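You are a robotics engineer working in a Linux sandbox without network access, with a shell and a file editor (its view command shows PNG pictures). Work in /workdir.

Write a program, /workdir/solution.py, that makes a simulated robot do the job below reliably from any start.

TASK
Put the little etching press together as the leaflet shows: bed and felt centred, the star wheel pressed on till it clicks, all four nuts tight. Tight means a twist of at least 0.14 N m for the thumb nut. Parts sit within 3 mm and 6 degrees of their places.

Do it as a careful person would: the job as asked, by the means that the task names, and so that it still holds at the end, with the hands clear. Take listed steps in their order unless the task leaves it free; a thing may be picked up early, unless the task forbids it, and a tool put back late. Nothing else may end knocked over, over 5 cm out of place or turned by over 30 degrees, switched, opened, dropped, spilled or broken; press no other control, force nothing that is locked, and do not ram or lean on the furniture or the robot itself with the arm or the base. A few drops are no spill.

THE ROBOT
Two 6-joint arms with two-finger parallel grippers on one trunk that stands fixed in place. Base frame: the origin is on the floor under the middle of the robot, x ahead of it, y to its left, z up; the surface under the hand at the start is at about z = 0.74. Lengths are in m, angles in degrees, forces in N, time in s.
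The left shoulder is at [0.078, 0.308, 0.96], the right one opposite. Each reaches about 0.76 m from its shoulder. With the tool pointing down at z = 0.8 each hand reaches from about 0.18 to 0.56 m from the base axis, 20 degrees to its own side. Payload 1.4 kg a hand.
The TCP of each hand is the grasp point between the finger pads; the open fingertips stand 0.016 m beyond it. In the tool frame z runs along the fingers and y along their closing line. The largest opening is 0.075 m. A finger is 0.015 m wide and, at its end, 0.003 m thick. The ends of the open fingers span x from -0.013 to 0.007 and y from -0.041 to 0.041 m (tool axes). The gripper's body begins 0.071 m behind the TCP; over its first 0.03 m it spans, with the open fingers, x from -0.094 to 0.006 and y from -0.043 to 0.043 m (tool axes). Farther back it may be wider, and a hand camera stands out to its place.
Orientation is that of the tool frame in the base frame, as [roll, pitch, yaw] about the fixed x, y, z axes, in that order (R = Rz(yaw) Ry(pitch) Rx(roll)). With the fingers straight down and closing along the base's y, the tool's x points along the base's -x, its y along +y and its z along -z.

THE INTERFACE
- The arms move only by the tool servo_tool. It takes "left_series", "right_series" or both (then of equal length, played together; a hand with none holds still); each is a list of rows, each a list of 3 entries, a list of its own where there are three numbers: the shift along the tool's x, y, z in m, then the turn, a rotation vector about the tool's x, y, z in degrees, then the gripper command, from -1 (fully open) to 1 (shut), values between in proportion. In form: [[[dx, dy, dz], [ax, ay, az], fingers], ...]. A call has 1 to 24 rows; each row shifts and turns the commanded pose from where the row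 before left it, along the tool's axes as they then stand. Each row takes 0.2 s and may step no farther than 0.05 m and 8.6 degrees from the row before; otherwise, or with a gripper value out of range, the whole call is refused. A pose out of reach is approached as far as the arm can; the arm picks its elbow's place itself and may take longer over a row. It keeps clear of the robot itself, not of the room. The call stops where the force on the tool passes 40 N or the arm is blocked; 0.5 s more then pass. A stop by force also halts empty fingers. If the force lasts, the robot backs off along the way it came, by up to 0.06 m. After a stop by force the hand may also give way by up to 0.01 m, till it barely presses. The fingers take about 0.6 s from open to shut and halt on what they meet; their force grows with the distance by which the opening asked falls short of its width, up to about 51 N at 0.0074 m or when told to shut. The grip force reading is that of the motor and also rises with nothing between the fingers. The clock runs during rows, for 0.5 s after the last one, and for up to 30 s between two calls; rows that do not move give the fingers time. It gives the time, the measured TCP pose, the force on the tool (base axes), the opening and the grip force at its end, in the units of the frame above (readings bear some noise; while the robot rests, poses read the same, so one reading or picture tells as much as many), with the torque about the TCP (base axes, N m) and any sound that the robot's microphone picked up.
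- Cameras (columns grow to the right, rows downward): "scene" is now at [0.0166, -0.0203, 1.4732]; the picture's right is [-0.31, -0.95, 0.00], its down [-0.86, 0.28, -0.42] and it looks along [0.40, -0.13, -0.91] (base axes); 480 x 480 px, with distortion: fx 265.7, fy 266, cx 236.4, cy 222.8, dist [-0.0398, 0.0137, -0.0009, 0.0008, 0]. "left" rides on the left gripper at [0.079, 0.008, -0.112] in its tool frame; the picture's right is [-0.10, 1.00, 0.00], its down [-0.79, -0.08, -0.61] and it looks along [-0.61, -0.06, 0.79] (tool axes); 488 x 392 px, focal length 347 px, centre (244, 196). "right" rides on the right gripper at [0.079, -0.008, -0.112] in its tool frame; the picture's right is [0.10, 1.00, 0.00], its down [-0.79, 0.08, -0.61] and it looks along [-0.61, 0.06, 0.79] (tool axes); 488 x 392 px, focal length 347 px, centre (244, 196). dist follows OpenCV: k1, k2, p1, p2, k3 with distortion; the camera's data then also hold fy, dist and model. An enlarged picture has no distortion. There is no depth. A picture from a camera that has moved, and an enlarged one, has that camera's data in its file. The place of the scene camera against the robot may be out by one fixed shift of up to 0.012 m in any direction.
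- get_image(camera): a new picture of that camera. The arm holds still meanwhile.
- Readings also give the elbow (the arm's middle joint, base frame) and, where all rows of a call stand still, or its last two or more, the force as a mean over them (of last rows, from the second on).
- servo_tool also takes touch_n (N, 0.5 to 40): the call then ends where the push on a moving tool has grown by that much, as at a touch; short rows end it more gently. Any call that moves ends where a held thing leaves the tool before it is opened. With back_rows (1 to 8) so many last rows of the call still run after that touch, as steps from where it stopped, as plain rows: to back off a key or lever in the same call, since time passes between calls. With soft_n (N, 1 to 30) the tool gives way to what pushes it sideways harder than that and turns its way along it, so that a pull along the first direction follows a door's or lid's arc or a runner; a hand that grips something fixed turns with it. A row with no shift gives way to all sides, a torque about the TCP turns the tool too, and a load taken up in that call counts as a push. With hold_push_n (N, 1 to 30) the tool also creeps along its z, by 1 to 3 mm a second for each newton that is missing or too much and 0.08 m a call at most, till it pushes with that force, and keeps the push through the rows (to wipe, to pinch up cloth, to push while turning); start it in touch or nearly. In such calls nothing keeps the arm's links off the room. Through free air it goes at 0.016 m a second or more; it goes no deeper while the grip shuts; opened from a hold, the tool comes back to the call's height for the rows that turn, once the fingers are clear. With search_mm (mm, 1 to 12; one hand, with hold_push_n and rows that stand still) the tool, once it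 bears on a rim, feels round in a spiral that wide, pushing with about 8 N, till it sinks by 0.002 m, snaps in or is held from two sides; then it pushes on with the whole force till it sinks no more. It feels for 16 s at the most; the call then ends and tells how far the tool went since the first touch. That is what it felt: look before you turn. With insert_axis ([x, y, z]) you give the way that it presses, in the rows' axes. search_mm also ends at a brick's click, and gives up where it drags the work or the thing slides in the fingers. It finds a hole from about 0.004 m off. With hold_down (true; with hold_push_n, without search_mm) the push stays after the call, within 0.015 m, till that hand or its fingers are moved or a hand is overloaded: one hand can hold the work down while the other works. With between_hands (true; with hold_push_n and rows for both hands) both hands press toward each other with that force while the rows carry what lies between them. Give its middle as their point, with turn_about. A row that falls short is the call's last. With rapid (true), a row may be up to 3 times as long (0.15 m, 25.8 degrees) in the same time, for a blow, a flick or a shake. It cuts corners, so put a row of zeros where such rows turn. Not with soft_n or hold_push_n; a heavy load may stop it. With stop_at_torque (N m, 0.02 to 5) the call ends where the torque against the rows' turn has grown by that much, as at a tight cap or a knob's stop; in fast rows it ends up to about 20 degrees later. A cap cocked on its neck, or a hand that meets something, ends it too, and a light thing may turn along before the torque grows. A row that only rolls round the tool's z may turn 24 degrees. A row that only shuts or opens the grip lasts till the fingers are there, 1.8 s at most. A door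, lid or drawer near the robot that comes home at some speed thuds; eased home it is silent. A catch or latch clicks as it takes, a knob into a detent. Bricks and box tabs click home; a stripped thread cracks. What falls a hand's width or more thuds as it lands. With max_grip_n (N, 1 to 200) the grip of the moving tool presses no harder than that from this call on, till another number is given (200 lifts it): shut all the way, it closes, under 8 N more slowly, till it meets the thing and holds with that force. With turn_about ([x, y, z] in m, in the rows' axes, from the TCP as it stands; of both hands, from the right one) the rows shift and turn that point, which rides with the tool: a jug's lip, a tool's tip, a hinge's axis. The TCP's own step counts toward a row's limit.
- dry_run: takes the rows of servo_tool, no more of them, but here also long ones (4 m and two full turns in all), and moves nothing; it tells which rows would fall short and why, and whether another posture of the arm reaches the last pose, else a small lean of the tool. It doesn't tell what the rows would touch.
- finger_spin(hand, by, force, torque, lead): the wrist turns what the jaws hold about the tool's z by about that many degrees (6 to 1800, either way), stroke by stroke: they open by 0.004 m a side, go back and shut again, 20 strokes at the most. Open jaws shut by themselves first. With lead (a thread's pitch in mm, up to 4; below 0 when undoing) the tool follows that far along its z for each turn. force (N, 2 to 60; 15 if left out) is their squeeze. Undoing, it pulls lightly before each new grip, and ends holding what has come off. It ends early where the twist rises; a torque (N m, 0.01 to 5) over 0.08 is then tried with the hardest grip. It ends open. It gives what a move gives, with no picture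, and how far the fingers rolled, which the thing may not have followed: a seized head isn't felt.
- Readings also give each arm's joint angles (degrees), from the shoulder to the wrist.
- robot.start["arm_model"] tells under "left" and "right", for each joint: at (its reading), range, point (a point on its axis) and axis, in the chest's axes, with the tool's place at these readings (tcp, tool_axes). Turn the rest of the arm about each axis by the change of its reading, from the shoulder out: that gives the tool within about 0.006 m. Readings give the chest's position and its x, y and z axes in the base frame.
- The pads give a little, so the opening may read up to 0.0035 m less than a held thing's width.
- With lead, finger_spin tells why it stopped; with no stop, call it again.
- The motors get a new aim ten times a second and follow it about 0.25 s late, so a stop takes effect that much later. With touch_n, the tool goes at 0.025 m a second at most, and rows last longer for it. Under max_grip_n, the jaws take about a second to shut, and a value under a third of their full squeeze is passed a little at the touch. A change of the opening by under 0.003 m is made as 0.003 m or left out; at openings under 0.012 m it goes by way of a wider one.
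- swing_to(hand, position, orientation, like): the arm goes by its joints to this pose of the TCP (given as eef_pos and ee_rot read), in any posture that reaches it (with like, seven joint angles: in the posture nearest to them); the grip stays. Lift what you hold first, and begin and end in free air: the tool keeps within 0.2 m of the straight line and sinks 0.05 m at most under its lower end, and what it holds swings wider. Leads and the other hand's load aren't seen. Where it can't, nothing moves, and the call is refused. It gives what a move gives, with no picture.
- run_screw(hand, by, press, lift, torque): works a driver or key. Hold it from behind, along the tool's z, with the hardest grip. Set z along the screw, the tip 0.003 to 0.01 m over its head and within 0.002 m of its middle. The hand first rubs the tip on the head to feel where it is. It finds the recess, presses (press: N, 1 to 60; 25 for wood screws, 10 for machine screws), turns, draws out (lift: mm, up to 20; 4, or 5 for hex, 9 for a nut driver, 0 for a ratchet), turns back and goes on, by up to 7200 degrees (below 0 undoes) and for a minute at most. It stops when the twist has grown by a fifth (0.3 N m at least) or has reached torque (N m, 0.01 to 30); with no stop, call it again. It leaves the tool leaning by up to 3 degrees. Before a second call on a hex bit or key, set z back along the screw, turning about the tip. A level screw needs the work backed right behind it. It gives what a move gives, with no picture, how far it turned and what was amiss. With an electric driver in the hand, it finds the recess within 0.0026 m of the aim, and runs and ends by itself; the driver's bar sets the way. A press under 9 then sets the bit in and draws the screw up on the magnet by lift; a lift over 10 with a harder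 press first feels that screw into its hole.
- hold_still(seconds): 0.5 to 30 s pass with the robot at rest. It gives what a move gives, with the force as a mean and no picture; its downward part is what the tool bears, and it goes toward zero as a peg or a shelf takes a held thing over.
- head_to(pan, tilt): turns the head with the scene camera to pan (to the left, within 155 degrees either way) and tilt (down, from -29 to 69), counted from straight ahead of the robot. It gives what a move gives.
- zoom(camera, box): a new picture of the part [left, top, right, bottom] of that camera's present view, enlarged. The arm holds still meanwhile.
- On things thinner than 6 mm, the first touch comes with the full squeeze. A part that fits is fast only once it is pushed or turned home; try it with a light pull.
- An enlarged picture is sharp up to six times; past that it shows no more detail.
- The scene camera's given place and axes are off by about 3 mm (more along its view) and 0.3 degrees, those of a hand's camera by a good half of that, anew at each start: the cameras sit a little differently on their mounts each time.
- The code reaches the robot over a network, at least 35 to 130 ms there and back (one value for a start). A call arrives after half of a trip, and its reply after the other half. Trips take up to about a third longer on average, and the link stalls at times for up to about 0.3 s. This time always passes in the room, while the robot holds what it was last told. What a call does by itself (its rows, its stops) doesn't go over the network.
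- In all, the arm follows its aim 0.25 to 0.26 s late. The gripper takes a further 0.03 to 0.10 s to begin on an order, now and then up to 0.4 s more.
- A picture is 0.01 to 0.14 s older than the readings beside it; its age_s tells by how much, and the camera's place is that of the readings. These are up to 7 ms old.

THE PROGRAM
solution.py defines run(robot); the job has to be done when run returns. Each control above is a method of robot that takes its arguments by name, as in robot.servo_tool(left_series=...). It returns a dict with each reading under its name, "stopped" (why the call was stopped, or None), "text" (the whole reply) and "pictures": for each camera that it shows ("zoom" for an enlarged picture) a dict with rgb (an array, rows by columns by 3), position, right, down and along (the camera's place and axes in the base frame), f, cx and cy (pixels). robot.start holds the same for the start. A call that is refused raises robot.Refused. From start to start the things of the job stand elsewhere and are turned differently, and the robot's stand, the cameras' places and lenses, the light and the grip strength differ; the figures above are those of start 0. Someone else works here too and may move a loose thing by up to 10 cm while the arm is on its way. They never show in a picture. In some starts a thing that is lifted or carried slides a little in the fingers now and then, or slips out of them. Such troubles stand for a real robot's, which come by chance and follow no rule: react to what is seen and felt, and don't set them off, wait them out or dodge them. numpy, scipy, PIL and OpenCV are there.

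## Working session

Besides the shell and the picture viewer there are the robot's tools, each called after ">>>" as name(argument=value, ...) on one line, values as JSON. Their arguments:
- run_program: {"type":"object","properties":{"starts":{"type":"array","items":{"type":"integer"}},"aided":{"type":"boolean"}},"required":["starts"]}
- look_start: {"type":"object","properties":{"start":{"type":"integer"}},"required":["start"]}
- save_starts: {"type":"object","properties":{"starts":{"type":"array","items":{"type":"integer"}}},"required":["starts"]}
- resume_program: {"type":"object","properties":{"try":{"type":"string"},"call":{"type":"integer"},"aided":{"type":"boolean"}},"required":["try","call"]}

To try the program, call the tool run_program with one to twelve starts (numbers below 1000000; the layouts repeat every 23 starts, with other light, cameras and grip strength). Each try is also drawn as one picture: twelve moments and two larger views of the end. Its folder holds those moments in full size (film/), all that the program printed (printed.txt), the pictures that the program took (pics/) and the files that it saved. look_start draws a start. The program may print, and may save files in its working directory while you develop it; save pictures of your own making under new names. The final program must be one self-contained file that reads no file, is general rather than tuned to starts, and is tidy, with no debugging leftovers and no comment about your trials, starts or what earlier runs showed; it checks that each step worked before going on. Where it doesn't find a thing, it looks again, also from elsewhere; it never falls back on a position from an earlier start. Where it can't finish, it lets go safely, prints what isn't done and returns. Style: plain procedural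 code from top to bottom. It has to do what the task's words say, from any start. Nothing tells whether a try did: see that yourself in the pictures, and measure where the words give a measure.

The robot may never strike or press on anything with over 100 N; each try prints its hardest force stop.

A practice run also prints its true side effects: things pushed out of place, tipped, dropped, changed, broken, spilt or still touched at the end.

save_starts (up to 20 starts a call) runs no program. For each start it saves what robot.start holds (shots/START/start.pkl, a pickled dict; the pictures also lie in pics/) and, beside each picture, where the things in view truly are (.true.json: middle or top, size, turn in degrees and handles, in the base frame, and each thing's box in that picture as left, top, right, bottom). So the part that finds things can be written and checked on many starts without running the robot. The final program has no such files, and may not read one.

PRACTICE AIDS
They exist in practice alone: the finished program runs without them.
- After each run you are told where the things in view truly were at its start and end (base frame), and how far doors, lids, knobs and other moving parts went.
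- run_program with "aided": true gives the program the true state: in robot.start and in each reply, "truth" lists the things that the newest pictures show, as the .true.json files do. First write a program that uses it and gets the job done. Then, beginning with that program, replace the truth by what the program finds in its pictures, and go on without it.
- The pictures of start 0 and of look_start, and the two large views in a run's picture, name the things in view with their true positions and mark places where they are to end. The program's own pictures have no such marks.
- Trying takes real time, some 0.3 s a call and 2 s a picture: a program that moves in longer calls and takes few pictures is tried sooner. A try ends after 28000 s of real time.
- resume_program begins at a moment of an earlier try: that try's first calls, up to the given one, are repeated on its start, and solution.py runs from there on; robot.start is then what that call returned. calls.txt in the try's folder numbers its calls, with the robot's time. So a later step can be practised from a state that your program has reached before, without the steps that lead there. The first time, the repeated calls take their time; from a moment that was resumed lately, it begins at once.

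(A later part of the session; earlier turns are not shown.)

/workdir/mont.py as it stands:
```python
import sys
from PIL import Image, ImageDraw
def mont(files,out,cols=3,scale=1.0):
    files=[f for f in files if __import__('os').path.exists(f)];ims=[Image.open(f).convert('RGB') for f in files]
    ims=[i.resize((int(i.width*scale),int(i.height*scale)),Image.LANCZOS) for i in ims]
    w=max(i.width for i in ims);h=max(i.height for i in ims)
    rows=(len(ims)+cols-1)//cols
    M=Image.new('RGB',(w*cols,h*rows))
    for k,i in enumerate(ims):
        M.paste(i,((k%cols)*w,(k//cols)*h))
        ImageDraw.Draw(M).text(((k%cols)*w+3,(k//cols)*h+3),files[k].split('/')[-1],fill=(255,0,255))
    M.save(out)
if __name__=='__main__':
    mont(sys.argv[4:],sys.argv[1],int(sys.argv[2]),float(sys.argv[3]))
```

```bash
cd /workdir; grep -E "^\[" runs/042_start88/printed.txt | grep -E "stroke 1|screw 1|sound|crack" | awk -F'[][ ]' '$2<1585' | cut -c1-170 | tail -50; grep -iE "crack|heard|sound" runs/042_start88/printed.txt | cut -c1-200 | head; ls runs/042_start88/ | awk -F_ '$2>=1560 && $2<1660'
```

```text
[1479 t2698] stroke 1 - 45.0 [0.01 0.03 0.19] [-2.3  0.7 -0.2] open 22.4 [ 1.4 -0.1  1.1  0.3 -0.8  2.9] h 0.73
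[1480 t2699] stroke 1 - 60.0 [-0.01 -0.01  0.25] [-1.6  1.1 -0.2] open 23.0 [ 1.3 -0.2  1.2  0.1 -0.6  3.2] h 0.73
[1481 t2700] stroke 1 - 75.0 [-0.03  0.01  0.19] [ 4.1 -0.8  2.4] open 22.4 [ 1.1 -0.6  1.   0.1 -0.5  3.1] h 0.73
[1482 t2702] stroke 1 - 90.0 [-0.03  0.01  0.26] [ 3.6 -1.4  0.4] open 23.0 [-0.2  0.2  1.3  0.  -0.7  2.9] h 0.73
[1483 t2703] stroke 1 - 98.0 [-0.06  0.08  0.11] [ 3.4 -1.4  1.9] open 22.6 [ 0.2 -0.3  1.2  0.2 -0.4  1.9] h 0.73
[1484 t2705] stroke 1 - 128.0 [0.01 0.12 0.11] [ 3.3 -1.5  1.1] open 22.6 [-0.3 -0.   1.5 -0.3 -0.3  1.7] h 0.73
[1485 t2707] stroke 1 - 150 [-0.02  0.04  0.21] [ 3.4 -0.8  0.8] open 22.8 [-0.3 -0.3  1.4 -0.3 -0.3  2.9] h 0.73
[1488 t2714] stroke 1 - 15 [-0.01  0.01  0.29] [-3.   1.3 -0.5] open 22.4 [ 1.4  0.4  0.2  0.3 -0.6  3. ] h 0.88
[1489 t2715] stroke 1 - 23.0 [-0.07 -0.02  0.25] [-4.6  2.3 -0.8] open 22.8 [ 2.2  0.3  0.5  0.3 -0.4  2.7] h 0.88
[1490 t2717] stroke 1 - 38.0 [-0.04  0.    0.14] [-2.4 -0.1 -0.3] open 22.6 [ 1.5  0.1  1.3 -0.  -0.7  2.3] h 0.88
[1491 t2718] stroke 1 - 53.0 [-0.1   0.02  0.27] [-0.4  0.5  0.7] open 22.8 [ 1.7 -0.8  1.2 -0.1 -0.7  2.9] h 0.88
[1492 t2720] stroke 1 - 61.0 [-0.03  0.    0.13] [ 3.3 -1.7  2.8] open 22.8 [ 2.  -0.8  1.  -0.3 -0.5  2.3] h 0.88
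[1493 t2721] stroke 1 - 91.0 [-0.02  0.01  0.16] [ 3.6 -1.6  2.8] open 22.8 [-0.3 -0.1  0.8 -0.1 -0.2  2.5] h 0.88
[1494 t2723] stroke 1 - 106.0 [-0.07  0.    0.31] [ 2.4 -2.4  3.9] open 22.6 [-0.  -1.1  0.4 -0.4 -0.6  3.3] h 0.88
[1495 t2724] stroke 1 - 114.0 [-0.06  0.04  0.23] [ 3.4 -1.4  2.8] open 22.8 [-0.4 -0.   0.6 -0.4 -0.4  3.1] h 0.88
[1496 t2726] stroke 1 - 129.0 [-0.02  0.03  0.19] [ 3.8 -2.3  1.9] open 22.6 [-0.2 -0.   0.5 -0.2 -0.3  2.6] h 0.88
[1497 t2727] stroke 1 - 144.0 [-0.07  0.05  0.25] [ 2.1 -1.5  1.2] open 22.8 [-0.6 -0.   0.3 -0.2 -0.1  3.1] h 0.88
[1498 t2728] stroke 1 - 150 [0.03 0.04 0.19] [ 3.3 -2.5  1.4] open 22.8 [-0.6  0.4  0.5 -0.1 -0.2  2.4] h 0.88
[1501 t2736] stroke 1 - 15 [ 0.06 -0.01  0.17] [-5.   0.6  1.3] open 22.4 [ 1.7  0.3 -0.2  0.1 -0.   2.4] h 0.47
[1502 t2737] stroke 1 - 30.0 [-0.02  0.01  0.2 ] [-3.7  1.2  0.1] open 23.0 [ 1.6 -0.2  0.2  0.  -0.5  2.5] h 0.47
[1503 t2739] stroke 1 - 45.0 [ 0.05 -0.02  0.19] [-1.9  0.9 -0.6] open 22.4 [ 1.6 -0.   1.  -0.2 -0.4  2.4] h 0.47
[1504 t2740] stroke 1 - 60.0 [ 0.04 -0.01  0.22] [ 2.7 -0.7  1.8] open 22.8 [ 2.1 -1.2  1.2 -0.4 -0.4  2.7] h 0.47
[1505 t2742] stroke 1 - 75.0 [0.03 0.03 0.17] [ 3.4 -1.2  3.4] open 22.4 [ 1.3 -0.9  0.9 -0.2 -0.2  2.6] h 0.47
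[1506 t2743] stroke 1 - 90.0 [-0.04  0.    0.19] [ 2.3 -1.3  2. ] open 23.0 [-0.4 -0.4  0.7  0.  -0.2  2.4] h 0.47
[1507 t2744] stroke 1 - 105.0 [0.02 0.08 0.22] [ 3.7 -1.6  3.5] open 22.4 [ 0.1 -0.9  0.4 -0.4 -0.2  2.5] h 0.47
[1508 t2746] stroke 1 - 120.0 [ 0.01 -0.04  0.19] [ 3.5 -1.4  1.6] open 22.8 [-0.3  0.2  0.4 -0.3 -0.1  2.7] h 0.47
[1509 t2747] stroke 1 - 135.0 [0.02 0.02 0.22] [ 2.5 -1.4  2.6] open 22.4 [-0.4 -0.4  0.4 -0.4 -0.1  2.7] h 0.47
[1510 t2748] stroke 1 - 150.0 [-0.05  0.01  0.21] [ 2.5 -1.8  2.2] open 22.8 [-0.2  0.2  0.3 -0.2 -0.   2.6] h 0.47
[1514 t2757] stroke 1 - 15 [0.06 0.02 0.21] [-1.6 -0.7  0.5] open 22.4 [ 1.7  0.3  0.6  0.4 -0.3  2.8] h 0.61
[1515 t2758] stroke 1 - 30.0 [ 0.   -0.06  0.16] [-6.1  1.8 -0.4] open 23.0 [ 2.5 -0.2  1.   0.3 -0.4  2.8] h 0.61
[1516 t2760] stroke 1 - 45.0 [0.01 0.   0.19] [-3.9  1.6  0.3] open 22.4 [ 2.  -0.9  1.2  0.2 -0.5  2.9] h 0.61
[1517 t2761] stroke 1 - 60.0 [0.03 0.03 0.21] [ 2.8 -1.9  1.7] open 23.0 [ 1.8 -1.3  1.5  0.2 -0.5  3. ] h 0.61
[1518 t2762] stroke 1 - 75.0 [0.01 0.02 0.21] [ 3.  -2.3  2. ] open 22.4 [ 0.9 -1.2  1.3  0.2 -0.1  3. ] h 0.61
[1519 t2764] stroke 1 - 90.0 [0.   0.02 0.2 ] [ 3.2 -1.   2.1] open 23.0 [-0.5 -0.5  0.9  0.3 -0.1  3.2] h 0.61
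[1520 t2765] stroke 1 - 105.0 [ 0.01 -0.06  0.2 ] [ 3.3 -2.   1.9] open 22.4 [-0.3 -1.   1.   0.  -0.3  3. ] h 0.61
[1521 t2766] stroke 1 - 120.0 [ 0.03 -0.08  0.19] [ 2.3 -2.2  2.9] open 22.8 [-0.7  0.3  0.8  0.2 -0.   3.2] h 0.61
[1522 t2768] stroke 1 - 135.0 [-0.01 -0.08  0.23] [-0.4 -0.2  1.2] open 22.4 [-0.7 -0.2  0.8  0.1  0.   3.1] h 0.61
[1523 t2769] stroke 1 - 150.0 [-0.04 -0.06  0.23] [ 1.5 -1.6  1.6] open 22.8 [-0.9  0.5  0.6 -0.  -0.3  2.9] h 0.61
[1526 t2777] stroke 1 - 15 [-0.01 -0.01  0.23] [-5.6  1.3 -1.6] open 22.4 [ 0.9  0.4 -0.7  0.3 -0.4  2.7] h 0.19
[1527 t2779] stroke 1 - 30.0 [-0.08 -0.07  0.21] [-5.2  2.9  0.1] open 23.0 [ 1.2  0.1  0.   0.2 -0.5  2.6] h 0.19
[1528 t2780] stroke 1 - 45.0 [-0.02 -0.05  0.22] [-2.1  1.3  0.6] open 22.4 [ 1.1 -0.7  0.6  0.3 -0.8  2.8] h 0.19
[1529 t2782] stroke 1 - 60.0 [-0.03  0.02  0.16] [ 3.5 -0.9  0.3] open 23.0 [ 1.2 -0.5  0.9  0.1 -0.7  2.9] h 0.19
[1530 t2783] stroke 1 - 75.0 [0.   0.04 0.21] [ 4.8 -1.7  2.1] open 22.4 [ 0.9 -0.8  0.9 -0.1 -0.7  2.9] h 0.19
[1531 t2784] stroke 1 - 90.0 [-0.08  0.01  0.22] [ 3.5 -1.7  1.3] open 23.0 [ 0.4 -0.5  0.7  0.1 -0.3  2.9] h 0.19
[1532 t2786] stroke 1 - 105.0 [-0.01  0.03  0.26] [ 3.  -1.6  2.2] open 22.4 [ 0.4 -1.   0.4 -0.2 -0.4  2.8] h 0.19
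[1533 t2787] stroke 1 - 113.0 [-0.05  0.    0.3 ] [-1.1  1.3 -0.1] open 22.8 [ 0.1 -0.8  0.5 -0.3 -0.4  3.1] h 0.19
[1573 t2842] screw 1 None
[1582 t2855] stroke 1 - 8 [-0.03 -0.03  0.06] [-3.9  1.5  1. ] open 22.6 [ 0.6 -0.5 -0.1  0.2  0.1  0.8] h 0.42
[1583 t2857] stroke 1 - 38.0 [-0.03  0.02  0.13] [-3.6  1.   0.5] open 22.6 [ 0.9 -1.  -0.2  0.1 -0.3  1. ] h 0.42
[1584 t2859] stroke 1 - 68.0 [0.08 0.02 0.06] [ 4.3 -1.8  4.4] open 22.6 [ 0.3 -1.2 -1.2  0.1  0.   0.8] h 0.42
[319 t568]   TEXT servo_tool heard: snap
ck_1561.pkl
ck_1573.pkl
ck_1622.pkl
ck_1653.pkl
v_1564_left_nut.jpg
v_1566_left_nut.jpg
v_1576_left_nut.jpg
v_1578_left_nut.jpg
v_1589_left_nut.jpg
v_1614_left_nut.jpg
v_1629_left_nut.jpg
v_1631_left_nut.jpg
v_1646_left_nut.jpg
v_1659_left_nut.jpg
```

```bash
cd /workdir; cat src/20* src/60*
```

```text
# ---------------------------------------------------------------- the parts

TABLE = 740.0
BOARD = 9.0
SLEEPER = 8.0
FEET = 4.0
ROD_TOP = 151.0
SIGNS = (1, -1)
ROLLERS = ('guide', 'top', 'drive')
LAYERS = ('bed', 'felt')
RODS = [(28 * sx, 38 * sy) for sx in SIGNS for sy in SIGNS]


def base_pieces():
    """Origin under the middle of the plate, which stands on feet; the red mark is on the side of -y."""
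    pieces = [box(-104.5, 104.5, -50.2, 50.2, 0, 12), box(-30, 30, -52, -50.2, 2.5, 10.5)]
    pieces += [dict(corners=box(-98, 98, -46, 46, -FEET, 0)['corners'])]
    pieces += [rod([x, y, 12], [x, y, ROD_TOP - 0.5], 2.73) for x, y in RODS]
    for x, y in itertools.product((78, -78), (35, -35)):
        pieces.append(box(x - 8.5, x + 8.5, y - 4.9, y + 4.9, 12, 58.5))
        for s in SIGNS:
            prong = [(x + s * 3.5, 58.5), (x + s * 8.5, 58.5), (x + s * 8.5, 68), (x + s * 5.5, 68), (x + s * 3.5, 65)]
            pieces.append(prism(prong, y - 4.9, y + 4.9, axis=1))
    return pieces


def cheek_pieces():
    pieces = [box(-6.5, 6.5, -8, 8, 0, 35)]
    for s in SIGNS:
        column = [(s * 6.5, 0), (s * 39, 0), (s * 39, 112), (s * 8.5, 112), (s * 6.5, 109)]
        pieces += [prism(column, -8, 8, axis=1), ring([s * 28, 0, 112], Z, 3.4), ring([s * 28, 0, 0], Z, 3.4)]
    return pieces


def roller_pieces(*lengths):
    return [rod([0, a, 0], [0, b, 0], radius) for a, b, radius in lengths]


def wheel_pieces():
    """Origin at the mouth of the hub's hole."""
    pieces = [rod([0, 0, 0], [0, 0, 32], 11)]
    for d in (X, Y, -X, -Y):
        pieces += [rod(10.7 * d + 16 * Z, 41 * d + 16 * Z, 3), ball(46 * d + 16 * Z, 6)]
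    return pieces


def block_pieces():
    return [box(-6, 6, -8, 8, -14, 14), box(-10, 10, 8.7, 11.5, -4, 14), box(-10, 10, -11.5, -8.7, -4, 14)]


def bridge_pieces():
    return [box(-39, 39, -8, 8, -5, 5)] + [ring([x, 0, z], Z, 3.4) for x in (28, -28) for z in (5, -5)]


def nut_pieces():
    """A twelve-sided head over a round collar."""
    corners = [(12 * np.cos(a), 12 * np.sin(a)) for a in np.arange(12) * 30 * RAD]
    head = prism(corners, -3, 7)
    head.update(lines=head['lines'][:24], rods=[(-3 * Z, 7 * Z, 11.85)])
    return [head, rod(-7 * Z, -3 * Z, 7), ring([0, 0, 7], Z, 3.1), ring([0, 0, -7], Z, 3.1)]


SHAPES = dict(
    base=make_shape(base_pieces(), 2),
    cheek=make_shape(cheek_pieces(), 1.5),
    guide=make_shape(roller_pieces((-29, 29, 7), (-41, -29, 3), (29, 41, 3))),
    drive=make_shape(roller_pieces((-29, 29, 15), (-58, -29, 6), (29, 47, 6), (-70, -58, 4))),
    wheel=make_shape(wheel_pieces()),
    bed=make_shape([box(-100, 100, -28, 28, -5, 5)], 1.5),
    felt=make_shape([box(-70, 70, -27, 27, -2.5, 2.5)], 1.5),
    top=make_shape(roller_pieces((-29, 29, 15), (-47, -29, 6), (29, 47, 6))),
    block=make_shape(block_pieces(), 0.7),
    bridge=make_shape(bridge_pieces()),
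    nut=make_shape(nut_pieces(), 0.7))

SWEPT_WHEEL = make_shape([rod([0, 0, 0], [0, 0, 32], 11), rod([0, 0, 10], [0, 0, 22], 53)], 20)
PLATE = [box(-105, 105, -52, 52, -3, 70), box(-42, 42, -52, 52, 0, 156)]
FOOTPRINTS = [make_shape(PLATE, 50), make_shape(PLATE + [box(-22, 22, -82, -52, 1, 105), box(-53, 53, -90, -52, 12, 95)], 50)]

# The places of the parts in the frame of the base.
SEATS = dict(
    cheek=[shift([0, y, 12]) for y in (38, -38)],
    guide=[shift([x, 0, 62]) for x in (78, -78)],
    drive=[shift([0, 0, 54])],
    wheel=[shift([0, -57, 54]) @ turn(X, 90)],
    bed=[shift([0, 0, 74])],
    felt=[shift([0, 0, 81.5])],
    top=[shift([0, 0, 99])],
    block=[shift([0, y, 119]) for y in (38, -38)],
    bridge=[shift([0, y, 138]) for y in (38, -38)],
    nut=[shift([x, y, 150]) for x, y in RODS])

# Height of a finger along the tool's z, its extent in x there and its thickness.
FINGER = [(16, -5, 7, 3), (6, -14, 7.4, 5.5), (-12, -27, 8, 10.5), (-30, -42, 9, 17), (-44, -60, 9.5, 22),
          (-55, -94, 10, 30), (-68, -94, 10, 30)]
# The corners of the gripper that come nearest to the ground as it leans.
BULGES = [(-94, 48, -55), (19, 50, -68), (107, 26, -115)]
WIDEST = 75.0
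PINCH = np.array([-2, 0, 8.])


@functools.cache
def gripper_shape(opening, with_camera=True):
    """The gripper in the tool's frame, for an opening in whole mm."""
    pieces = [box(-94, 19, -50, 50, -88, -68), box(-88, -68, -15, 15, -109, -88),
              rod([-44, 0, -88], [-44, 0, -200], 31)]
    if with_camera:
        pieces += [box(-13, 80, -14, 14, -128, -108), box(72, 107, -26, 26, -141, -115)]
    for s in SIGNS:
        inner = s * opening / 2
        slices = [[(x0, inner, z), (x1, inner, z), (x1, inner + s * t, z), (x0, inner + s * t, z)]
                  for z, x0, x1, t in FINGER]
        pieces += [loft(a, b) for a, b in zip(slices, slices[1:])]
    return make_shape(pieces, 20)


# ---------------------------------------------------------------- room to move

TRUNK = make_shape([box(-80, 110, -560, 560, 700, 900), box(0, 145, -170, 170, 700, 920), rod(900 * Z, 1500 * Z, 55)]
                   + [rod([60, 300 * s, low], [60, 300 * s, high], radius)
                      for s in SIGNS for low, high, radius in ((760, 880, 102), (880, 1010, 72))], 50)


def other(arm):
    return world.arms[arm is world.arms[0]]


def carried(arm):
    """The part in a hand, with all that is mounted on it."""
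    return [part for part in world.parts if arm.load and arm.load in (part, part.on)]


def shapes_of(arm):
    return [(gripper_shape(round(arm.opening)), arm.tool)] + limbs(arm, true_joints(arm))


def obstacles(arm, without=()):
    """The shapes and poses of all that an arm has to plan around, but for the table; an empty hand can make way."""
    bodies = [part for part in world.parts if part.found and part not in carried(arm)] + world.boards + world.fixtures
    things = [(body.shape, where(body)) for body in bodies if body not in without] + [(TRUNK, np.eye(4))]
    return things + (shapes_of(other(arm)) if other(arm).load else [])


def apart(shape, poses, second, T, most):
    """How far a shape at each of the poses is from a second shape at T, up to most."""
    result = np.full(len(poses), float(most))
    M = inverse(T) @ poses
    centres = spot(M, (shape.low + shape.high) / 2)
    outside = np.maximum(second.low - centres, centres - second.high).clip(0)
    near = np.flatnonzero(norm(outside) < norm(shape.high - shape.low) / 2 + most)
    for batch in np.array_split(near, len(near) // 200 + 1) if len(near) else ():
        result[batch] = np.minimum(gap(second, apply(M[batch], shape.corners), most).min(1),
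                                   gap(shape, apply(inverse(M[batch]), second.probes), most).min(1))
    return result


def clearance(shape, poses, things, most=15):
    """How far a shape at each of the poses is from the table and from the things, up to most."""
    result = np.minimum(apply(poses, shape.corners)[..., 2].min(1) - TABLE, most)
    for second, T in things:
        alive = np.flatnonzero(result > -3)
        result[alive] = np.minimum(result[alive], apart(shape, poses[alive], second, T, most))
    return result


def trunk_room(arm, tools, u):
    """How much nearer the robot lets the hand and the wrist come to its trunk, and to postures that it has refused."""
    pitch, heading = u[..., 1:4].sum(-1) * RAD, u[..., 0] * RAD
    wrist = np.stack([np.sin(pitch) * np.cos(heading), np.sin(pitch) * np.sin(heading), np.cos(pitch)], -1)
    points = apply(tools, np.array([[90, 0, -128], [-20, 0, -60], [-44, 0, -195], -HAND]))
    points[..., 3, :] -= WRIST * wrist
    rooms = [2 * np.abs(u - barred)[..., :5].max(-1) - 12 for barred in arm.barred]
    return np.min(rooms + [(gap(TRUNK, points, 112.0) - [33, 92, 33, 66]).min(-1)], axis=0)


def leeway(arm, tools):
    """How many degrees the joints keep from their ends, or how many mm the arm from the trunk, at these poses."""
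    u = solve(arm, tools)
    low, high = np.minimum(u, u - arm.error[0]), np.maximum(u, u - arm.error[0])
    ends = np.minimum(np.minimum(low - LOWEST, HIGHEST - high).min(-1), (low[..., 2] - STRAIGHT - 10) / 2)
    return np.minimum(ends, trunk_room(arm, tools, u))


def room_along(arm, joints, most=25, with_load=True):
    """The clearance of the gripper, of what it holds and of the wrist at each of the joint angles."""
    tools, second = forward(arm, joints), shapes_of(other(arm))
    things = obstacles(arm) + ([] if other(arm).load else second)
    room = clearance(gripper_shape(round(max(arm.opening, opening_of(arm.fingers)))), tools, things, most)
    if arm.load and with_load:
        room = np.minimum(room, clearance(arm.load.shape, tools @ arm.load.T, things, most))
    for shape, poses in limbs(arm, joints)[1:]:
        room = np.minimum(room, clearance(shape, poses, second, most))
    return room


def joint_line(arm, a, b):
    """Joint angles from a to b in steps that each fit a row."""
    travel = norm(np.diff(spot(forward(arm, np.linspace(a, b, 7))), axis=0)).max() * 6
    count = int(max(travel / 22, np.abs(b - a)[[0, 4, 5]].sum() / 7.5, np.abs(b - a).max() / 7.5)) + 1
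    return np.linspace(a, b, count + 1)[1:]


def raised(arm, tool, height, inward=0.0):
    """Joint angles for about this pose but higher up and drawn in, leaning outward as far as that needs."""
    out = unit((spot(tool) - SHOULDER * [1, arm.side, 1]) * [1, 1, 0])
    options = np.array([nudge(tool, np.r_[height * Z - (inward + back) * out, np.cross(out, Z) * lean])
                        for back, lean in sorted(itertools.product((0, 15, 30, 60, 90), (0, 6, 12, 20, 30)), key=sum)])
    good = np.flatnonzero(leeway(arm, options) > 3)
    return solve(arm, options[good[0]]) if len(good) else None


def route(arm, goal):
    """Joint angles along a free way from where the arm is to a pose of the tool."""
    def route_room(joints):
        return np.minimum(room_along(arm, joints), 14 + trunk_room(arm, forward(arm, joints), joints) / 2)

    start, end = true_joints(arm), solve(arm, goal)
    wanted = min(22.0, max(6.0, 0.4 * norm(spot(goal) - spot(arm.tool))))
    at_ends = route_room(np.array([start, end])) - 0.5

    def shortfall(vias):
        stops = [start] + [via for via in vias if via is not None] + [end]
        joints = np.concatenate([joint_line(arm, a, b) for a, b in zip(stops, stops[1:])])
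        tips = spot(forward(arm, joints))
        needed = np.minimum(wanted, np.minimum(at_ends[0] + 0.3 * norm(tips - spot(arm.tool)),
                                               at_ends[1] + 0.3 * norm(tips - spot(goal))))
        room = route_room(joints)
        return (needed - room).max() + 100 * (room.min() < min(1, at_ends.min())), joints

    top = max(spot(arm.tool)[2], spot(goal)[2])
    plans = [[]] + [[raised(arm, T, up + level * (top - spot(T)[2])) for T in (arm.tool, goal)]
                    for up, level in ((30, 0), (30, 1), (70, 1), (120, 1), (170, 1))]
    plans += [[raised(arm, arm.tool, up, inward), raised(arm, arm.tool, 120, inward), raised(arm, goal, 70)]
              for inward in (40, 90) for up in (15, 50)]
    for _ in range(30):
        ups = [raised(arm, T, world.dice.uniform(20, 170)) for T in (arm.tool, goal)]
        middle = (start + end) / 2 + world.dice.normal(size=6) * [12, 12, 12, 12, 12, 20] - [0, 20, 0, 0, 0, 0]
        plans.append([ups[0], middle.clip(LOWEST + 8, HIGHEST - 8), ups[1]])
    best = (np.inf, None)
    for vias in plans:
        best = min(best, shortfall(vias), key=lambda tried: tried[0])
        if best[0] <= 0:
            break
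    if best[0] > 17:
        raise Trouble(f'no free way for the {arm.name} arm')
    return best[1]


# ---------------------------------------------------------------- moving

STICTION = np.array([0.17, 0.3, 0.25, 0.5, 0.5, 0.3])


def opening_of(fingers):
    return (1 - fingers) / 2 * WIDEST


def fingers_for(opening):
    return float(np.clip(1 - 2 * opening / WIDEST, -1, 1))


def note_reply(reply):
    for arm in world.arms:
        note_joints(arm, solve(arm, tool_reading(reply, arm)))
        arm.opening = reply[arm.name + '_opening'] * 1000
        arm.force = np.array(reply.get(arm.name + '_mean force', reply[arm.name + '_force']))
        arm.torque = np.array(reply[arm.name + '_torque'])
    world.clicked |= any('heard' in line and ('snap' in line or 'click' in line) for line in reply['text'].splitlines())
    return reply


def row_between(A, B, fingers):
    step = between(np.eye(4), inverse(A) @ B)
    return [(step[:3] / 1000).tolist(), step[3:].tolist(), float(fingers)]


def nearest_on(path, T):
    """The pose along a path that is nearest to T."""
    shares = np.linspace(0, 1, 21)[:, None]
    poses = np.concatenate([nudge(A, between(A, B) * shares) for A, B in zip(path, path[1:])])
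    return poses[norm(between(poses, T)).argmin()]


def servo(aims, **options):
    """Send arms (aims holds pairs of an arm and poses, as the robot reads them) on; say if they were stopped."""
    for first in range(0, len(aims[0][1]), 24):
        paths = [(arm, [arm.aim] + list(poses[first:first + 24])) for arm, poses in aims]
        series = {arm.name + '_series': [row_between(A, B, arm.fingers) for A, B in zip(path, path[1:])]
                  for arm, path in paths}
        reply = world.robot.servo_tool(**series, **options)
        stopped = reply['stopped'] or ('fell short' if 'short' in reply['text'] else None)
        for arm, path in paths:
            if not stopped and len(path) > 5:
                for u in solve(arm, np.array(path[1:-3])) + arm.read - solve(arm, arm.aim):
                    note_joints(arm, u)
            if stopped and "row's line" in stopped:
                arm.aim = nearest_on(path, tool_reading(reply, arm))
            else:
                arm.aim = tool_reading(reply, arm) if stopped or 'hold_push_n' in options else path[-1]
        note_reply(reply)
        for arm, _ in paths:
            if any(line.startswith(arm.name) and "robot's body" in line for line in reply['text'].splitlines()):
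                arm.barred.append(true_joints(arm))
            if arm.load and arm.load is not world.base and arm.opening < arm.gripped - 6:
                lose_load(arm)
        if stopped:
            return stopped
    return None


def lose_load(arm):
    """Note that the part has slipped out of the fingers."""
    part, arm.load = arm.load, None
    restart(part, where(part), six(30, 30))
    part.found = False
    raise Trouble(f'the {part.kind} slipped out of the {arm.name} hand')


def aims_for(arm, joints):
    """The poses to send so that the joints truly come to these angles."""
    play = np.clip(arm.play + (joints[-1] - joints[max(0, len(joints) - 4)]) / PLAY, -1, 1) if len(joints) > 1 else \
        np.clip(arm.play + (joints[-1] - true_joints(arm)) / PLAY, -1, 1)
    return forward(arm, joints - joint_error(arm, joints, play))


def in_rows(arm, poses):
    """The poses with as many in between as the size of a row calls for."""
    result = [arm.aim]
    for T in poses:
        A, step = result[-1], between(result[-1], T)
        count = int(max(norm(step[:3]) / 45, norm(step[3:]) / 8.4)) + 1
        result += list(nudge(A, step * np.arange(1, count + 1)[:, None] / count))
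    return result[1:]


def travel(arm, goal):
    """Bring the tool to a pose by a free way."""
    for _ in range(3):
        if norm(between(forward(arm, arm.read), arm.aim)[:3]) > 15:
            arm.aim = forward(arm, arm.read)
        poses = in_rows(arm, aims_for(arm, route(arm, goal)))
        stopped = servo([(arm, poses + poses[-1:])])
        if not stopped:
            arm.aim = nudge(arm.aim, 0.3 * between(arm.aim, forward(arm, arm.read)))
            return
    raise Trouble(f'the {arm.name} arm was held up: {stopped}')


def line_of(arm, goal, step):
    """The poses to send for a straight move to goal; they keep the present lead of the aim over the arm."""
    way = between(arm.tool, goal)
    count = int(max(norm(way[:3]) / step, norm(way[3:]) / min(step, 6))) + 1
    joints = solve(arm, nudge(arm.tool, way * np.arange(1, count + 1)[:, None] / count))
    return in_rows(arm, nudge(aims_for(arm, joints), between(forward(arm, arm.read), arm.aim)))


def slide(arm, goal, step=10.0, **options):
    """Move the tool straight to a pose, by so many mm a row; say if it was stopped."""
    poses = line_of(arm, goal, step)
    return servo([(arm, poses + poses[-1:])], **options)


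def feel_toward(arm, goal, step, push=11):
    """Move the tool straight toward a pose until it bears on something; say whether it does."""
    way = unit(spot(goal) - spot(arm.tool))
    stopped = slide(arm, goal, step, touch_n=push)
    lag = (spot(goal) - spot(arm.tool)) @ way
    if lag > 5 and not stopped:
        servo([(arm, in_rows(arm, [shift((2 - lag) * way) @ arm.aim]))])
    return lag > (3 if stopped else 5)


def follow(arm, tools, lead=None, **options):
    """Let the fingers obey, then take the tool through poses, with the present or a given lead of the aim."""
    lead = between(forward(arm, arm.read), arm.aim) if lead is None else lead
    poses = in_rows(arm, nudge(aims_for(arm, solve(arm, tools)), lead))
    return servo([(arm, [arm.aim] + poses + poses[-1:])], **options)


def creep(arm, stops):
    """Take the tool slowly through nearby poses, with each joint's aim ahead of it by its friction."""
    tools = []
    for A, B in zip([arm.tool] + stops, stops):
        count = int(max(norm(between(A, B)[:3]) / 2, norm(between(A, B)[3:]) / 1.5)) + 1
        tools += [*nudge(A, between(A, B) * np.arange(1, count + 1)[:, None] / count), B]
    joints, aims = solve(arm, np.array([arm.tool] + tools)), []
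    lead = np.clip(solve(arm, arm.aim) - arm.read, -STICTION, STICTION)
    for before, u in zip(joints, joints[1:]):
        lead = np.clip(lead + 4 * (u - before), -STICTION, STICTION)
        aims.append(u - joint_error(arm, u, lead / STICTION) + lead)
    return servo([(arm, in_rows(arm, forward(arm, np.array(aims))))])


def steer(arm, goal, within=0.8, tries=2):
    """Make small moves until the tool is at a pose, as far as the joint readings can tell."""
    for _ in range(tries):
        miss = between(arm.tool, goal)
        if norm(miss[:3]) < within and norm(miss[3:]) < 2 * within:
            break
        slide(arm, goal)


def plan_run_up(arm, goal, out):
    """How to come to a pose from a direction so that each joint takes up its friction and play the same way each time."""
    back = solve(arm, shift(10 * out) @ goal) - solve(arm, goal)
    back *= min(1, 2.5 / np.abs(back).max())
    sides = np.where(back < 0, -1, 1)
    return Record(back=sides * np.maximum(np.abs(back), 3 * STICTION + 2 * PLAY), lead=-sides * STICTION, count=0)


def arrive(arm, goal, run_up):
    """Back off and come to a pose, learning how far the joints trail their aims; return by how many mm it is missed."""
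    joints = solve(arm, goal) + run_up.back * np.array([1, 1, 0.7, 0.45, 0.25, 0.1, 0, 0])[:, None]
    readings = joints - joint_error(arm, joints, -np.sign(run_up.back))
    servo([(arm, in_rows(arm, forward(arm, readings + run_up.lead)))])
    run_up.count += 1
    aimed = solve(arm, arm.aim)
    arm.aim = forward(arm, aimed - (aimed - arm.read - run_up.lead) / min(run_up.count, 2))
    return norm(between(arm.tool, goal)[:2])


def relax(arm):
    """Take most of the strain out of an arm that bears on something."""
    strain = between(arm.aim, forward(arm, arm.read))
    if norm(strain[:3]) > 2.5 or norm(strain[3:]) > 1.5:
        poses = in_rows(arm, nudge(arm.aim, strain * np.array([[0.35], [0.7]])))
        servo([(arm, poses)])


def set_fingers(arm, opening, **options):
    arm.fingers = fingers_for(opening)
    return servo([(arm, [arm.aim])], **options)


def pointing(heading, pitch=0.0):
    """The tool pointing down with its camera behind it, then leaning ahead by pitch and turned to a heading."""
    return turn(Z, heading) @ turn(Y, 180 - np.asarray(pitch))


def park(arm):
    """Take an arm out of the way, to its own side."""
    goal = shift([200, 500 * arm.side, 1010]) @ pointing(40 * arm.side, 10)
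    if norm(spot(arm.tool) - spot(goal)) > 30:
        travel(arm, goal)
```

```bash
cd /workdir; R=runs/042_start88; python3 mont.py /tmp/m.png 3 1 $R/v_1566_left_nut.jpg $R/v_1578_left_nut.jpg $R/v_1589_left_nut.jpg $R/v_1614_left_nut.jpg $R/v_1631_left_nut.jpg $R/v_1646_left_nut.jpg; cat src/70*; cat dev/ck.py
```

```text
# ---------------------------------------------------------------- choosing grasps

# How far out from its seat a part first meets the press, and how far out it may be let go.
ENTRY = dict(cheek=139, guide=13, drive=85, bed=55, felt=45, top=40, block=19, bridge=18, nut=8, wheel=13)
DROPS = dict(drive=(0, 18, 22, 26, 30, 34, 38), top=(5, 8), felt=(0, 2, 4), bed=(0, 2), block=(0, 2), guide=(0, 3, 6), nut=(6.5,))
SKEWS = np.array([(0, 0), (8, 0), (-8, 0), (0, 8), (0, -8), (7, 7), (7, -7), (-7, 7), (-7, -7), (16, 0), (-16, 0)])


def sites(kind):
    """Where a part may be pinched, but for its symmetries: the middle, the closing line, the width and a cost."""
    if kind == 'base':
        return [([78, y * s, z], axis, width, 0) for s in SIGNS for z in (48, 56)
                for y, axis, width in ((35, Y, 9.8), (35, X, 17), (39, X, 17))]
    if kind == 'cheek':
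        return [([22.75, 0, z], X, 32.5, 0) for z in (104, 98)] + [([18, 0, z], Y, 16, 2) for z in (100, 60)]
    if kind in ROLLERS:
        return [([0, y, 0], X, 14 if kind == 'guide' else 30, abs(y) / 10)
                for y in dict(guide=(0, 8, 19), top=(0, 8), drive=(0, 8, -8))[kind]]
    if kind == 'wheel':
        return [([0, 0, z], unit([1, 1, 0]), 22, abs(z - 26) / 3) for z in (28, 26)]
    if kind in LAYERS:
        half = SHAPES[kind].high
        return [([x, 0, 0], Y, 2 * half[1], x / 30) for x in (0, 50, 56, 62, 75, 88) if x < half[0] - 7]
    if kind == 'bridge':
        return [([x, 0, z], Y, 16, x / 8 + z / 2) for x in (0, 12) for z in (0, 2)] + [([0, y, 0], Z, 10, 1) for y in (0, 4)]
    if kind == 'block':
        return [([x, 0, z], Y, 23, x / 4 + abs(z - 6) / 6) for x in (0, 4) for z in (9, 5, 0)] + \
            [([0, y, z], X, 20, 2) for y in (0, 9) for z in (10, 5, 0)] + [([0, 0, 0], Z, 28, 1)]
    return [([0, 0, z], turn(Z, 15)[:3, 0], 23.2, abs(z - 2) / 3) for z in (2, 4)]


@functools.cache
def grasps(kind):
    """The poses of the tool in a part's frame with which it can be held, with their depths, widths and costs."""
    found = []
    for centre, axis, width, cost in sites(kind):
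        a = across(axis)[0]
        around = frame(np.array(centre, float), a, axis, np.cross(a, axis)) @ turn(Y, np.arange(0, 360, 10))
        around = np.concatenate([around, around @ turn(Z, 180)])
        around = around[around[:, 2, 2] < 0] if kind in ROLLERS else around
        for depth, shallowness in ((15, 6), (12, 1.2), (8, 0), (2, 0.2)):
            tools = around @ shift([0.4 * (16 - depth) - 1, 0, -depth])
            if kind in LAYERS and depth == 15:
                # By the very tips, these can be taken off a bare top even with a leaning tool.
                up = -np.sign(tools[:, 2, 2])
                lowest = (fingertips(tools, width)[..., 2] * up).min(0)
                tools = shift((up * (1.4 - SHAPES[kind].high[2] - lowest).clip(0))[:, None] * Z) @ tools
            free = apart(gripper_shape(round(width + 6)), tools, SHAPES[kind], np.eye(4), 3) > 1.8
            found += [(tool, depth, width, cost + shallowness) for tool in tools[free]]
    return Record(**dict(zip(('poses', 'depths', 'widths', 'costs'), map(np.array, zip(*found)))))


def symmetries(kind, fine=False):
    """All turns of a part that leave it as it is; with fine, all after which it sits in its seat just as well."""
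    if kind in ROLLERS:
        spins = turn(Y, np.arange(0, 360, 10))
        return spins if kind == 'drive' else np.concatenate([spins, turn(Z, 180) @ spins])
    if kind == 'nut' or kind == 'wheel' and fine:
        return turn(Z, np.arange(0, 360, 15 if fine else 30))
    return twins(kind, np.eye(4), None)


def way_out(kind):
    """The direction in which a part comes off the press, in the base's frame."""
    return -Y if kind == 'wheel' else Z


def reach_cost(arm, tools, moves=()):
    """A cost for tool poses (infinite if they are out of reach) that also have to be reached after the moves."""
    lean = angle_between(tools[..., :3, 2], -Z)
    margin = np.zeros(lean.shape)
    near = lean < 80
    for move in [0 * Z, *moves]:
        if near.any():
            now = leeway(arm, shift(np.broadcast_to(move, lean.shape + (3,))[near]) @ tools[near])
            margin[near] = np.where(margin[near] > 0, np.minimum(margin[near], now), now)
            near = margin > 2
    cost = 0.03 * (16 - margin).clip(0) ** 2 + 0.4 * (7 - margin).clip(0) ** 2 + (lean / 35) ** 2
    return np.where(near, cost, np.inf)


def room_cost(tools, widths, things, moves, least=1):
    """A cost for how near the open gripper comes to things at these poses and after the moves; infinite under least."""
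    cost = np.zeros(len(tools))
    for width in np.unique(widths.round()):
        some = np.flatnonzero(widths.round() == width)
        shape = gripper_shape(int(min(width + 7, WIDEST)))
        room = clearance(shape, tools[some], things, 7)
        for move in moves:
            free = room > least
            room[free] = np.minimum(room[free], clearance(shape, shift(move) @ tools[some[free]], things, 7))
        cost[some] = np.where(room > least, 0.25 * (7 - room) ** 2, np.inf)
    return cost


def fingertips(tools, widths):
    """The corners of the open fingers' ends."""
    return np.stack([spot(tools, [x, 0, 16]) + s * (np.asarray(widths)[..., None] / 2 + 5) * tools[..., :3, 1]
                     for x in (-5, 7) for s in SIGNS])


def ground_cost(tools, widths):
    """A cost for how near the gripper comes to the ground, and its fingertips to where they have met something unseen."""
    tips = fingertips(tools, widths)
    floor = ground(tips)
    bulges = tools[..., 2, :] @ np.array([[x, s * y, z, 1] for x, y, z in BULGES for s in SIGNS]).T
    room = np.minimum((tips[..., 2] - floor).min(0), bulges.min(-1) - floor.min(0))
    bumps = sum(3 * np.exp(-(norm(tips - bump) / 9) ** 2).sum(0) for bump in world.bumps)
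    return np.where(room > 0.8, 0.25 * (7 - room).clip(0) ** 2 + bumps, np.inf)


def cheapest(costs, count):
    """The indices of so many of the least finite costs."""
    order = np.argsort(costs, axis=None, kind='stable')[:count]
    return order[np.isfinite(costs.flat[order])]


def picks(arm, part, T, costs, enough=12, ignored=()):
    """The best ways to take a part that lies at T, with these costs for its grasps; skewed ones if need be."""
    options, things, found = grasps(part.kind), obstacles(arm, [part, *ignored]), []
    T = max(T, grounded(part.shape, T), key=lambda pose: pose[2, 3]) if part.on is None else T
    usable = np.flatnonzero(np.isfinite(costs))
    pivots = shift(options.depths[usable, None] * Z)
    for skews in (SKEWS[:1], SKEWS[1:] if part.kind not in ROLLERS + ('base', 'cheek') else SKEWS[:0]):
        if not len(usable) or not len(skews) or found and min(pick.own for pick in found) < 9:
            break
        square = symmetries(part.kind)[:, None] @ options.poses[usable]
        holds = square @ pivots @ turn(np.c_[skews[:, 0], 0 * skews[:, 0], skews[:, 1]])[:, None, None] @ inverse(pivots)
        skew, _, which = np.indices(holds.shape[:3]).reshape(3, -1)
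        holds, square = holds.reshape(-1, 4, 4), np.broadcast_to(square, holds.shape).reshape(-1, 4, 4)
        widths = options.widths[usable[which]] + norm(skews[skew]) / 2
        own = reach_cost(arm, T @ holds, [30 * Z]) + norm(skews[skew]) / 3
        own[options.depths[usable[which]] + widths / 2 * np.sin(np.abs(skews[skew, 0]) * RAD) > 15.5] = np.inf
        rough = own + costs[usable[which]] + ground_cost(T @ holds, widths)
        count = len(found)
        for batch in np.array_split(cheapest(rough, 1200), 12):
            room = room_cost(T @ holds[batch], widths[batch], things, [15 * Z, 35 * Z])
            for i, extra in zip(batch, room):
                if extra < np.inf and apart(gripper_shape(round(widths[i] + 6)), shift(np.arange(0, 91, 6)[:, None] * Z)
                                            @ T @ holds[i], part.shape, T, 3).min() > 0.8:
                    found.append(Record(cost=own[i] + costs[usable[which[i]]] + extra, own=own[i] + extra, arm=arm,
                                        index=usable[which[i]], hold=holds[i], square=square[i], span=widths[i],
                                        width=options.widths[usable[which[i]]]))
            if len(found) >= count + enough:
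                break
    return sorted(found, key=lambda pick: pick.cost)


def entry_cost(kind, tools, widths, things, out, least=1):
    """The costs of the room that the gripper has on its way to these poses at a seat, and the heights to let go at."""
    costs, drops = np.full(len(tools), np.inf), np.zeros(len(tools))
    todo = np.arange(len(tools))
    for drop in DROPS.get(kind, [0]):
        moves = [(ENTRY[kind] + 15 - drop) * share * out for share in (0.3, 0.65, 1)]
        cost = room_cost(shift(drop * out) @ tools[todo], widths[todo], things, moves, least) + drop / 3
        better = cost < costs[todo]
        costs[todo[better]], drops[todo[better]] = cost[better], drop
        todo = todo[costs[todo] > drop / 3 + 2]
    return costs, drops


@functools.cache
def ways(kind, number):
    """The poses of the tool in the base's frame that bring a part to a seat, with their grasps and costs."""
    B, options = shift((TABLE + FEET) * Z), grasps(kind)
    order = list(SEATS)
    things = [(SHAPES['base'], B), (make_shape([box(-400, 400, -400, 400, 0, BOARD + 6)], 400), shift(TABLE * Z))]
    things += [(SWEPT_WHEEL if other_kind == 'wheel' else SHAPES[other_kind], B @ seat)
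               for other_kind in order[:order.index(kind) + 1] for i, seat in enumerate(SEATS[other_kind])
               if (other_kind, i) != (kind, number)]
    tools = (SEATS[kind][number] @ symmetries(kind, True))[:, None] @ options.poses
    steep = tools[..., 2, 2] < -dict(nut=0.76, wheel=0.4).get(kind, 0.55)
    tools, index = tools[steep], np.nonzero(steep)[1]
    costs = entry_cost(kind, B @ tools, options.widths[index], things, way_out(kind))[0]
    good = np.isfinite(costs)
    return Record(tools=tools[good], index=index[good], costs=costs[good])


def about_rod(tools, angle):
    """Poses of the tool at a nut, in the base's frame, turned clockwise about the nut's rod."""
    rods = shift(np.sign(spot(tools)) * [*RODS[0], 0])
    return rods @ turn(Z, -np.asarray(angle)) @ inverse(rods) @ tools


def push_lead(arm, u, B):
    """By how many degrees for each newton the joints' aims have to lead, to push the wheel along its shaft."""
    hub, way = spot(B, spot(SEATS['wheel'][0])), B[..., :3, 1]
    torques = [(np.cross(hub - spot(T), way) * (T[..., :3, :3] @ axis)).sum(-1) for T, axis in zip(links(arm, u), JOINT_AXES)]
    return np.stack(torques, -1) / 1000 / STIFFNESS


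def work_cost(arm, kind, B, tools, stroke=60):
    """A cost for reaching these poses of the tool at a seat, with the base at B, and for pushing or turning there."""
    out = (B[..., :3, :3] @ way_out(kind)) * (ENTRY[kind] + 20)
    if kind == 'nut':
        return sum(reach_cost(arm, B @ about_rod(tools, stroke * share), [out]) for share in (0, 0.5, 1))
    costs = reach_cost(arm, B @ tools, [out])
    near = np.isfinite(costs)
    if kind == 'wheel' and near.any():
        u = solve(arm, (B @ tools)[near])
        lead = 32 * push_lead(arm, u, np.broadcast_to(B, near.shape + (4, 4))[near])
        costs[near] += (norm(lead) / 10) ** 2 + (3 - leeway(arm, forward(arm, u + lead))).clip(0)
        bracing = zip(np.moveaxis(brace_costs(other(arm), B), -1, 0), crowding(tools))
        costs += functools.reduce(np.minimum, (reach + crowd for reach, crowd in bracing), 35)
    return costs


def seat_costs(arm, kind, number, B):
    """For each grasp, the cost of taking a part to a seat with it."""
    way, costs = ways(kind, number), np.full(len(grasps(kind).costs), np.inf)
    np.minimum.at(costs, way.index, way.costs + work_cost(arm, kind, B, way.tools))
    return costs + grasps(kind).costs


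def seat_plan(arm, part, number, hold, width):
    """The best turn in its seat for a part that is held so, and the height to let go at; or None."""
    B, seats = where(world.base), SEATS[part.kind][number] @ symmetries(part.kind, True)
    costs = work_cost(arm, part.kind, B, seats @ hold)
    near = cheapest(costs, 40)
    room, drops = entry_cost(part.kind, B @ seats[near] @ hold, np.full(len(near), width), obstacles(arm, [part]),
                             B[:3, :3] @ way_out(part.kind), 0)
    for i in cheapest(costs[near] + room, 1):
        return Record(number=number, seat=seats[near[i]], drop=drops[i], cost=costs[near[i]] + room[i])


def direct_picks(part, number, T):
    """The ways to take a part from the pose T straight to a seat, the best first."""
    found = [pick for arm in world.arms for pick in picks(arm, part, T, seat_costs(arm, part.kind, number, where(world.base)))]
    return sorted(found, key=lambda pick: pick.cost)


@functools.cache
def braces():
    """The poses of the tool, in the base's frame, whose shut fingers hold the press down by a cheek; and their costs."""
    B = shift((TABLE + FEET) * Z)
    x, y, against, aside, heading = np.array(list(itertools.product(
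        (-15.5, 15.5), (-38, 38), (-15, 0, 15, 30), (-25, -12, 0, 12, 25), range(0, 360, 45)))).T
    tools = (shift(np.c_[x, y, 124 + 0 * x]) @ turn(X, -against) @ turn(Y, aside) @ pointing(heading)
             @ shift([-1, 0, -16]))
    things = [(SHAPES['base'], B)] + [(SHAPES['cheek'], B @ seat) for seat in SEATS['cheek']]
    costs = room_cost(B @ shift(8 * Z) @ tools, np.full(len(tools), -7), things, [20 * Z, 45 * Z]) / 2
    costs += (against / 25) ** 2 + (aside / 17) ** 2 + 2 * (against < 0)
    return Record(tools=tools[costs < 6], costs=costs[costs < 6])


def crowding(tools):
    """For each brace and each of these poses of the hand at the wheel, a cost for how near the two hands come."""
    centres, radii = np.array([[90, 0, -128], [-40, 0, -80], [-44, 0, -170], [0, 0, -25]]), np.array([32, 60, 50, 28])
    ways_across = apply(braces().tools, centres)[:, None, :, None] - apply(tools, centres)[:, None]
    return (25 - (norm(ways_across) - radii - radii[:, None]).min((2, 3))).clip(0) ** 2 / 60


def brace_costs(arm, B):
    """For each brace, the cost of reaching it with the base at B."""
    return reach_cost(arm, B[..., None, :, :] @ braces().tools, [40 * Z]) + braces().costs
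from off import *
def ck(run,n):
    import glob
    d=glob.glob(f'/workdir/runs/{run}*')[0]
    world.__dict__.update(Up(open(f'{d}/ck_{int(n):04d}.pkl','rb')).load())
    world.phantoms=[];world.hauls=0
    for a in world.arms: a.barred=getattr(a,'barred',[])
    for p in world.parts: p.doubtful=False;p.dead_ends=[]
```

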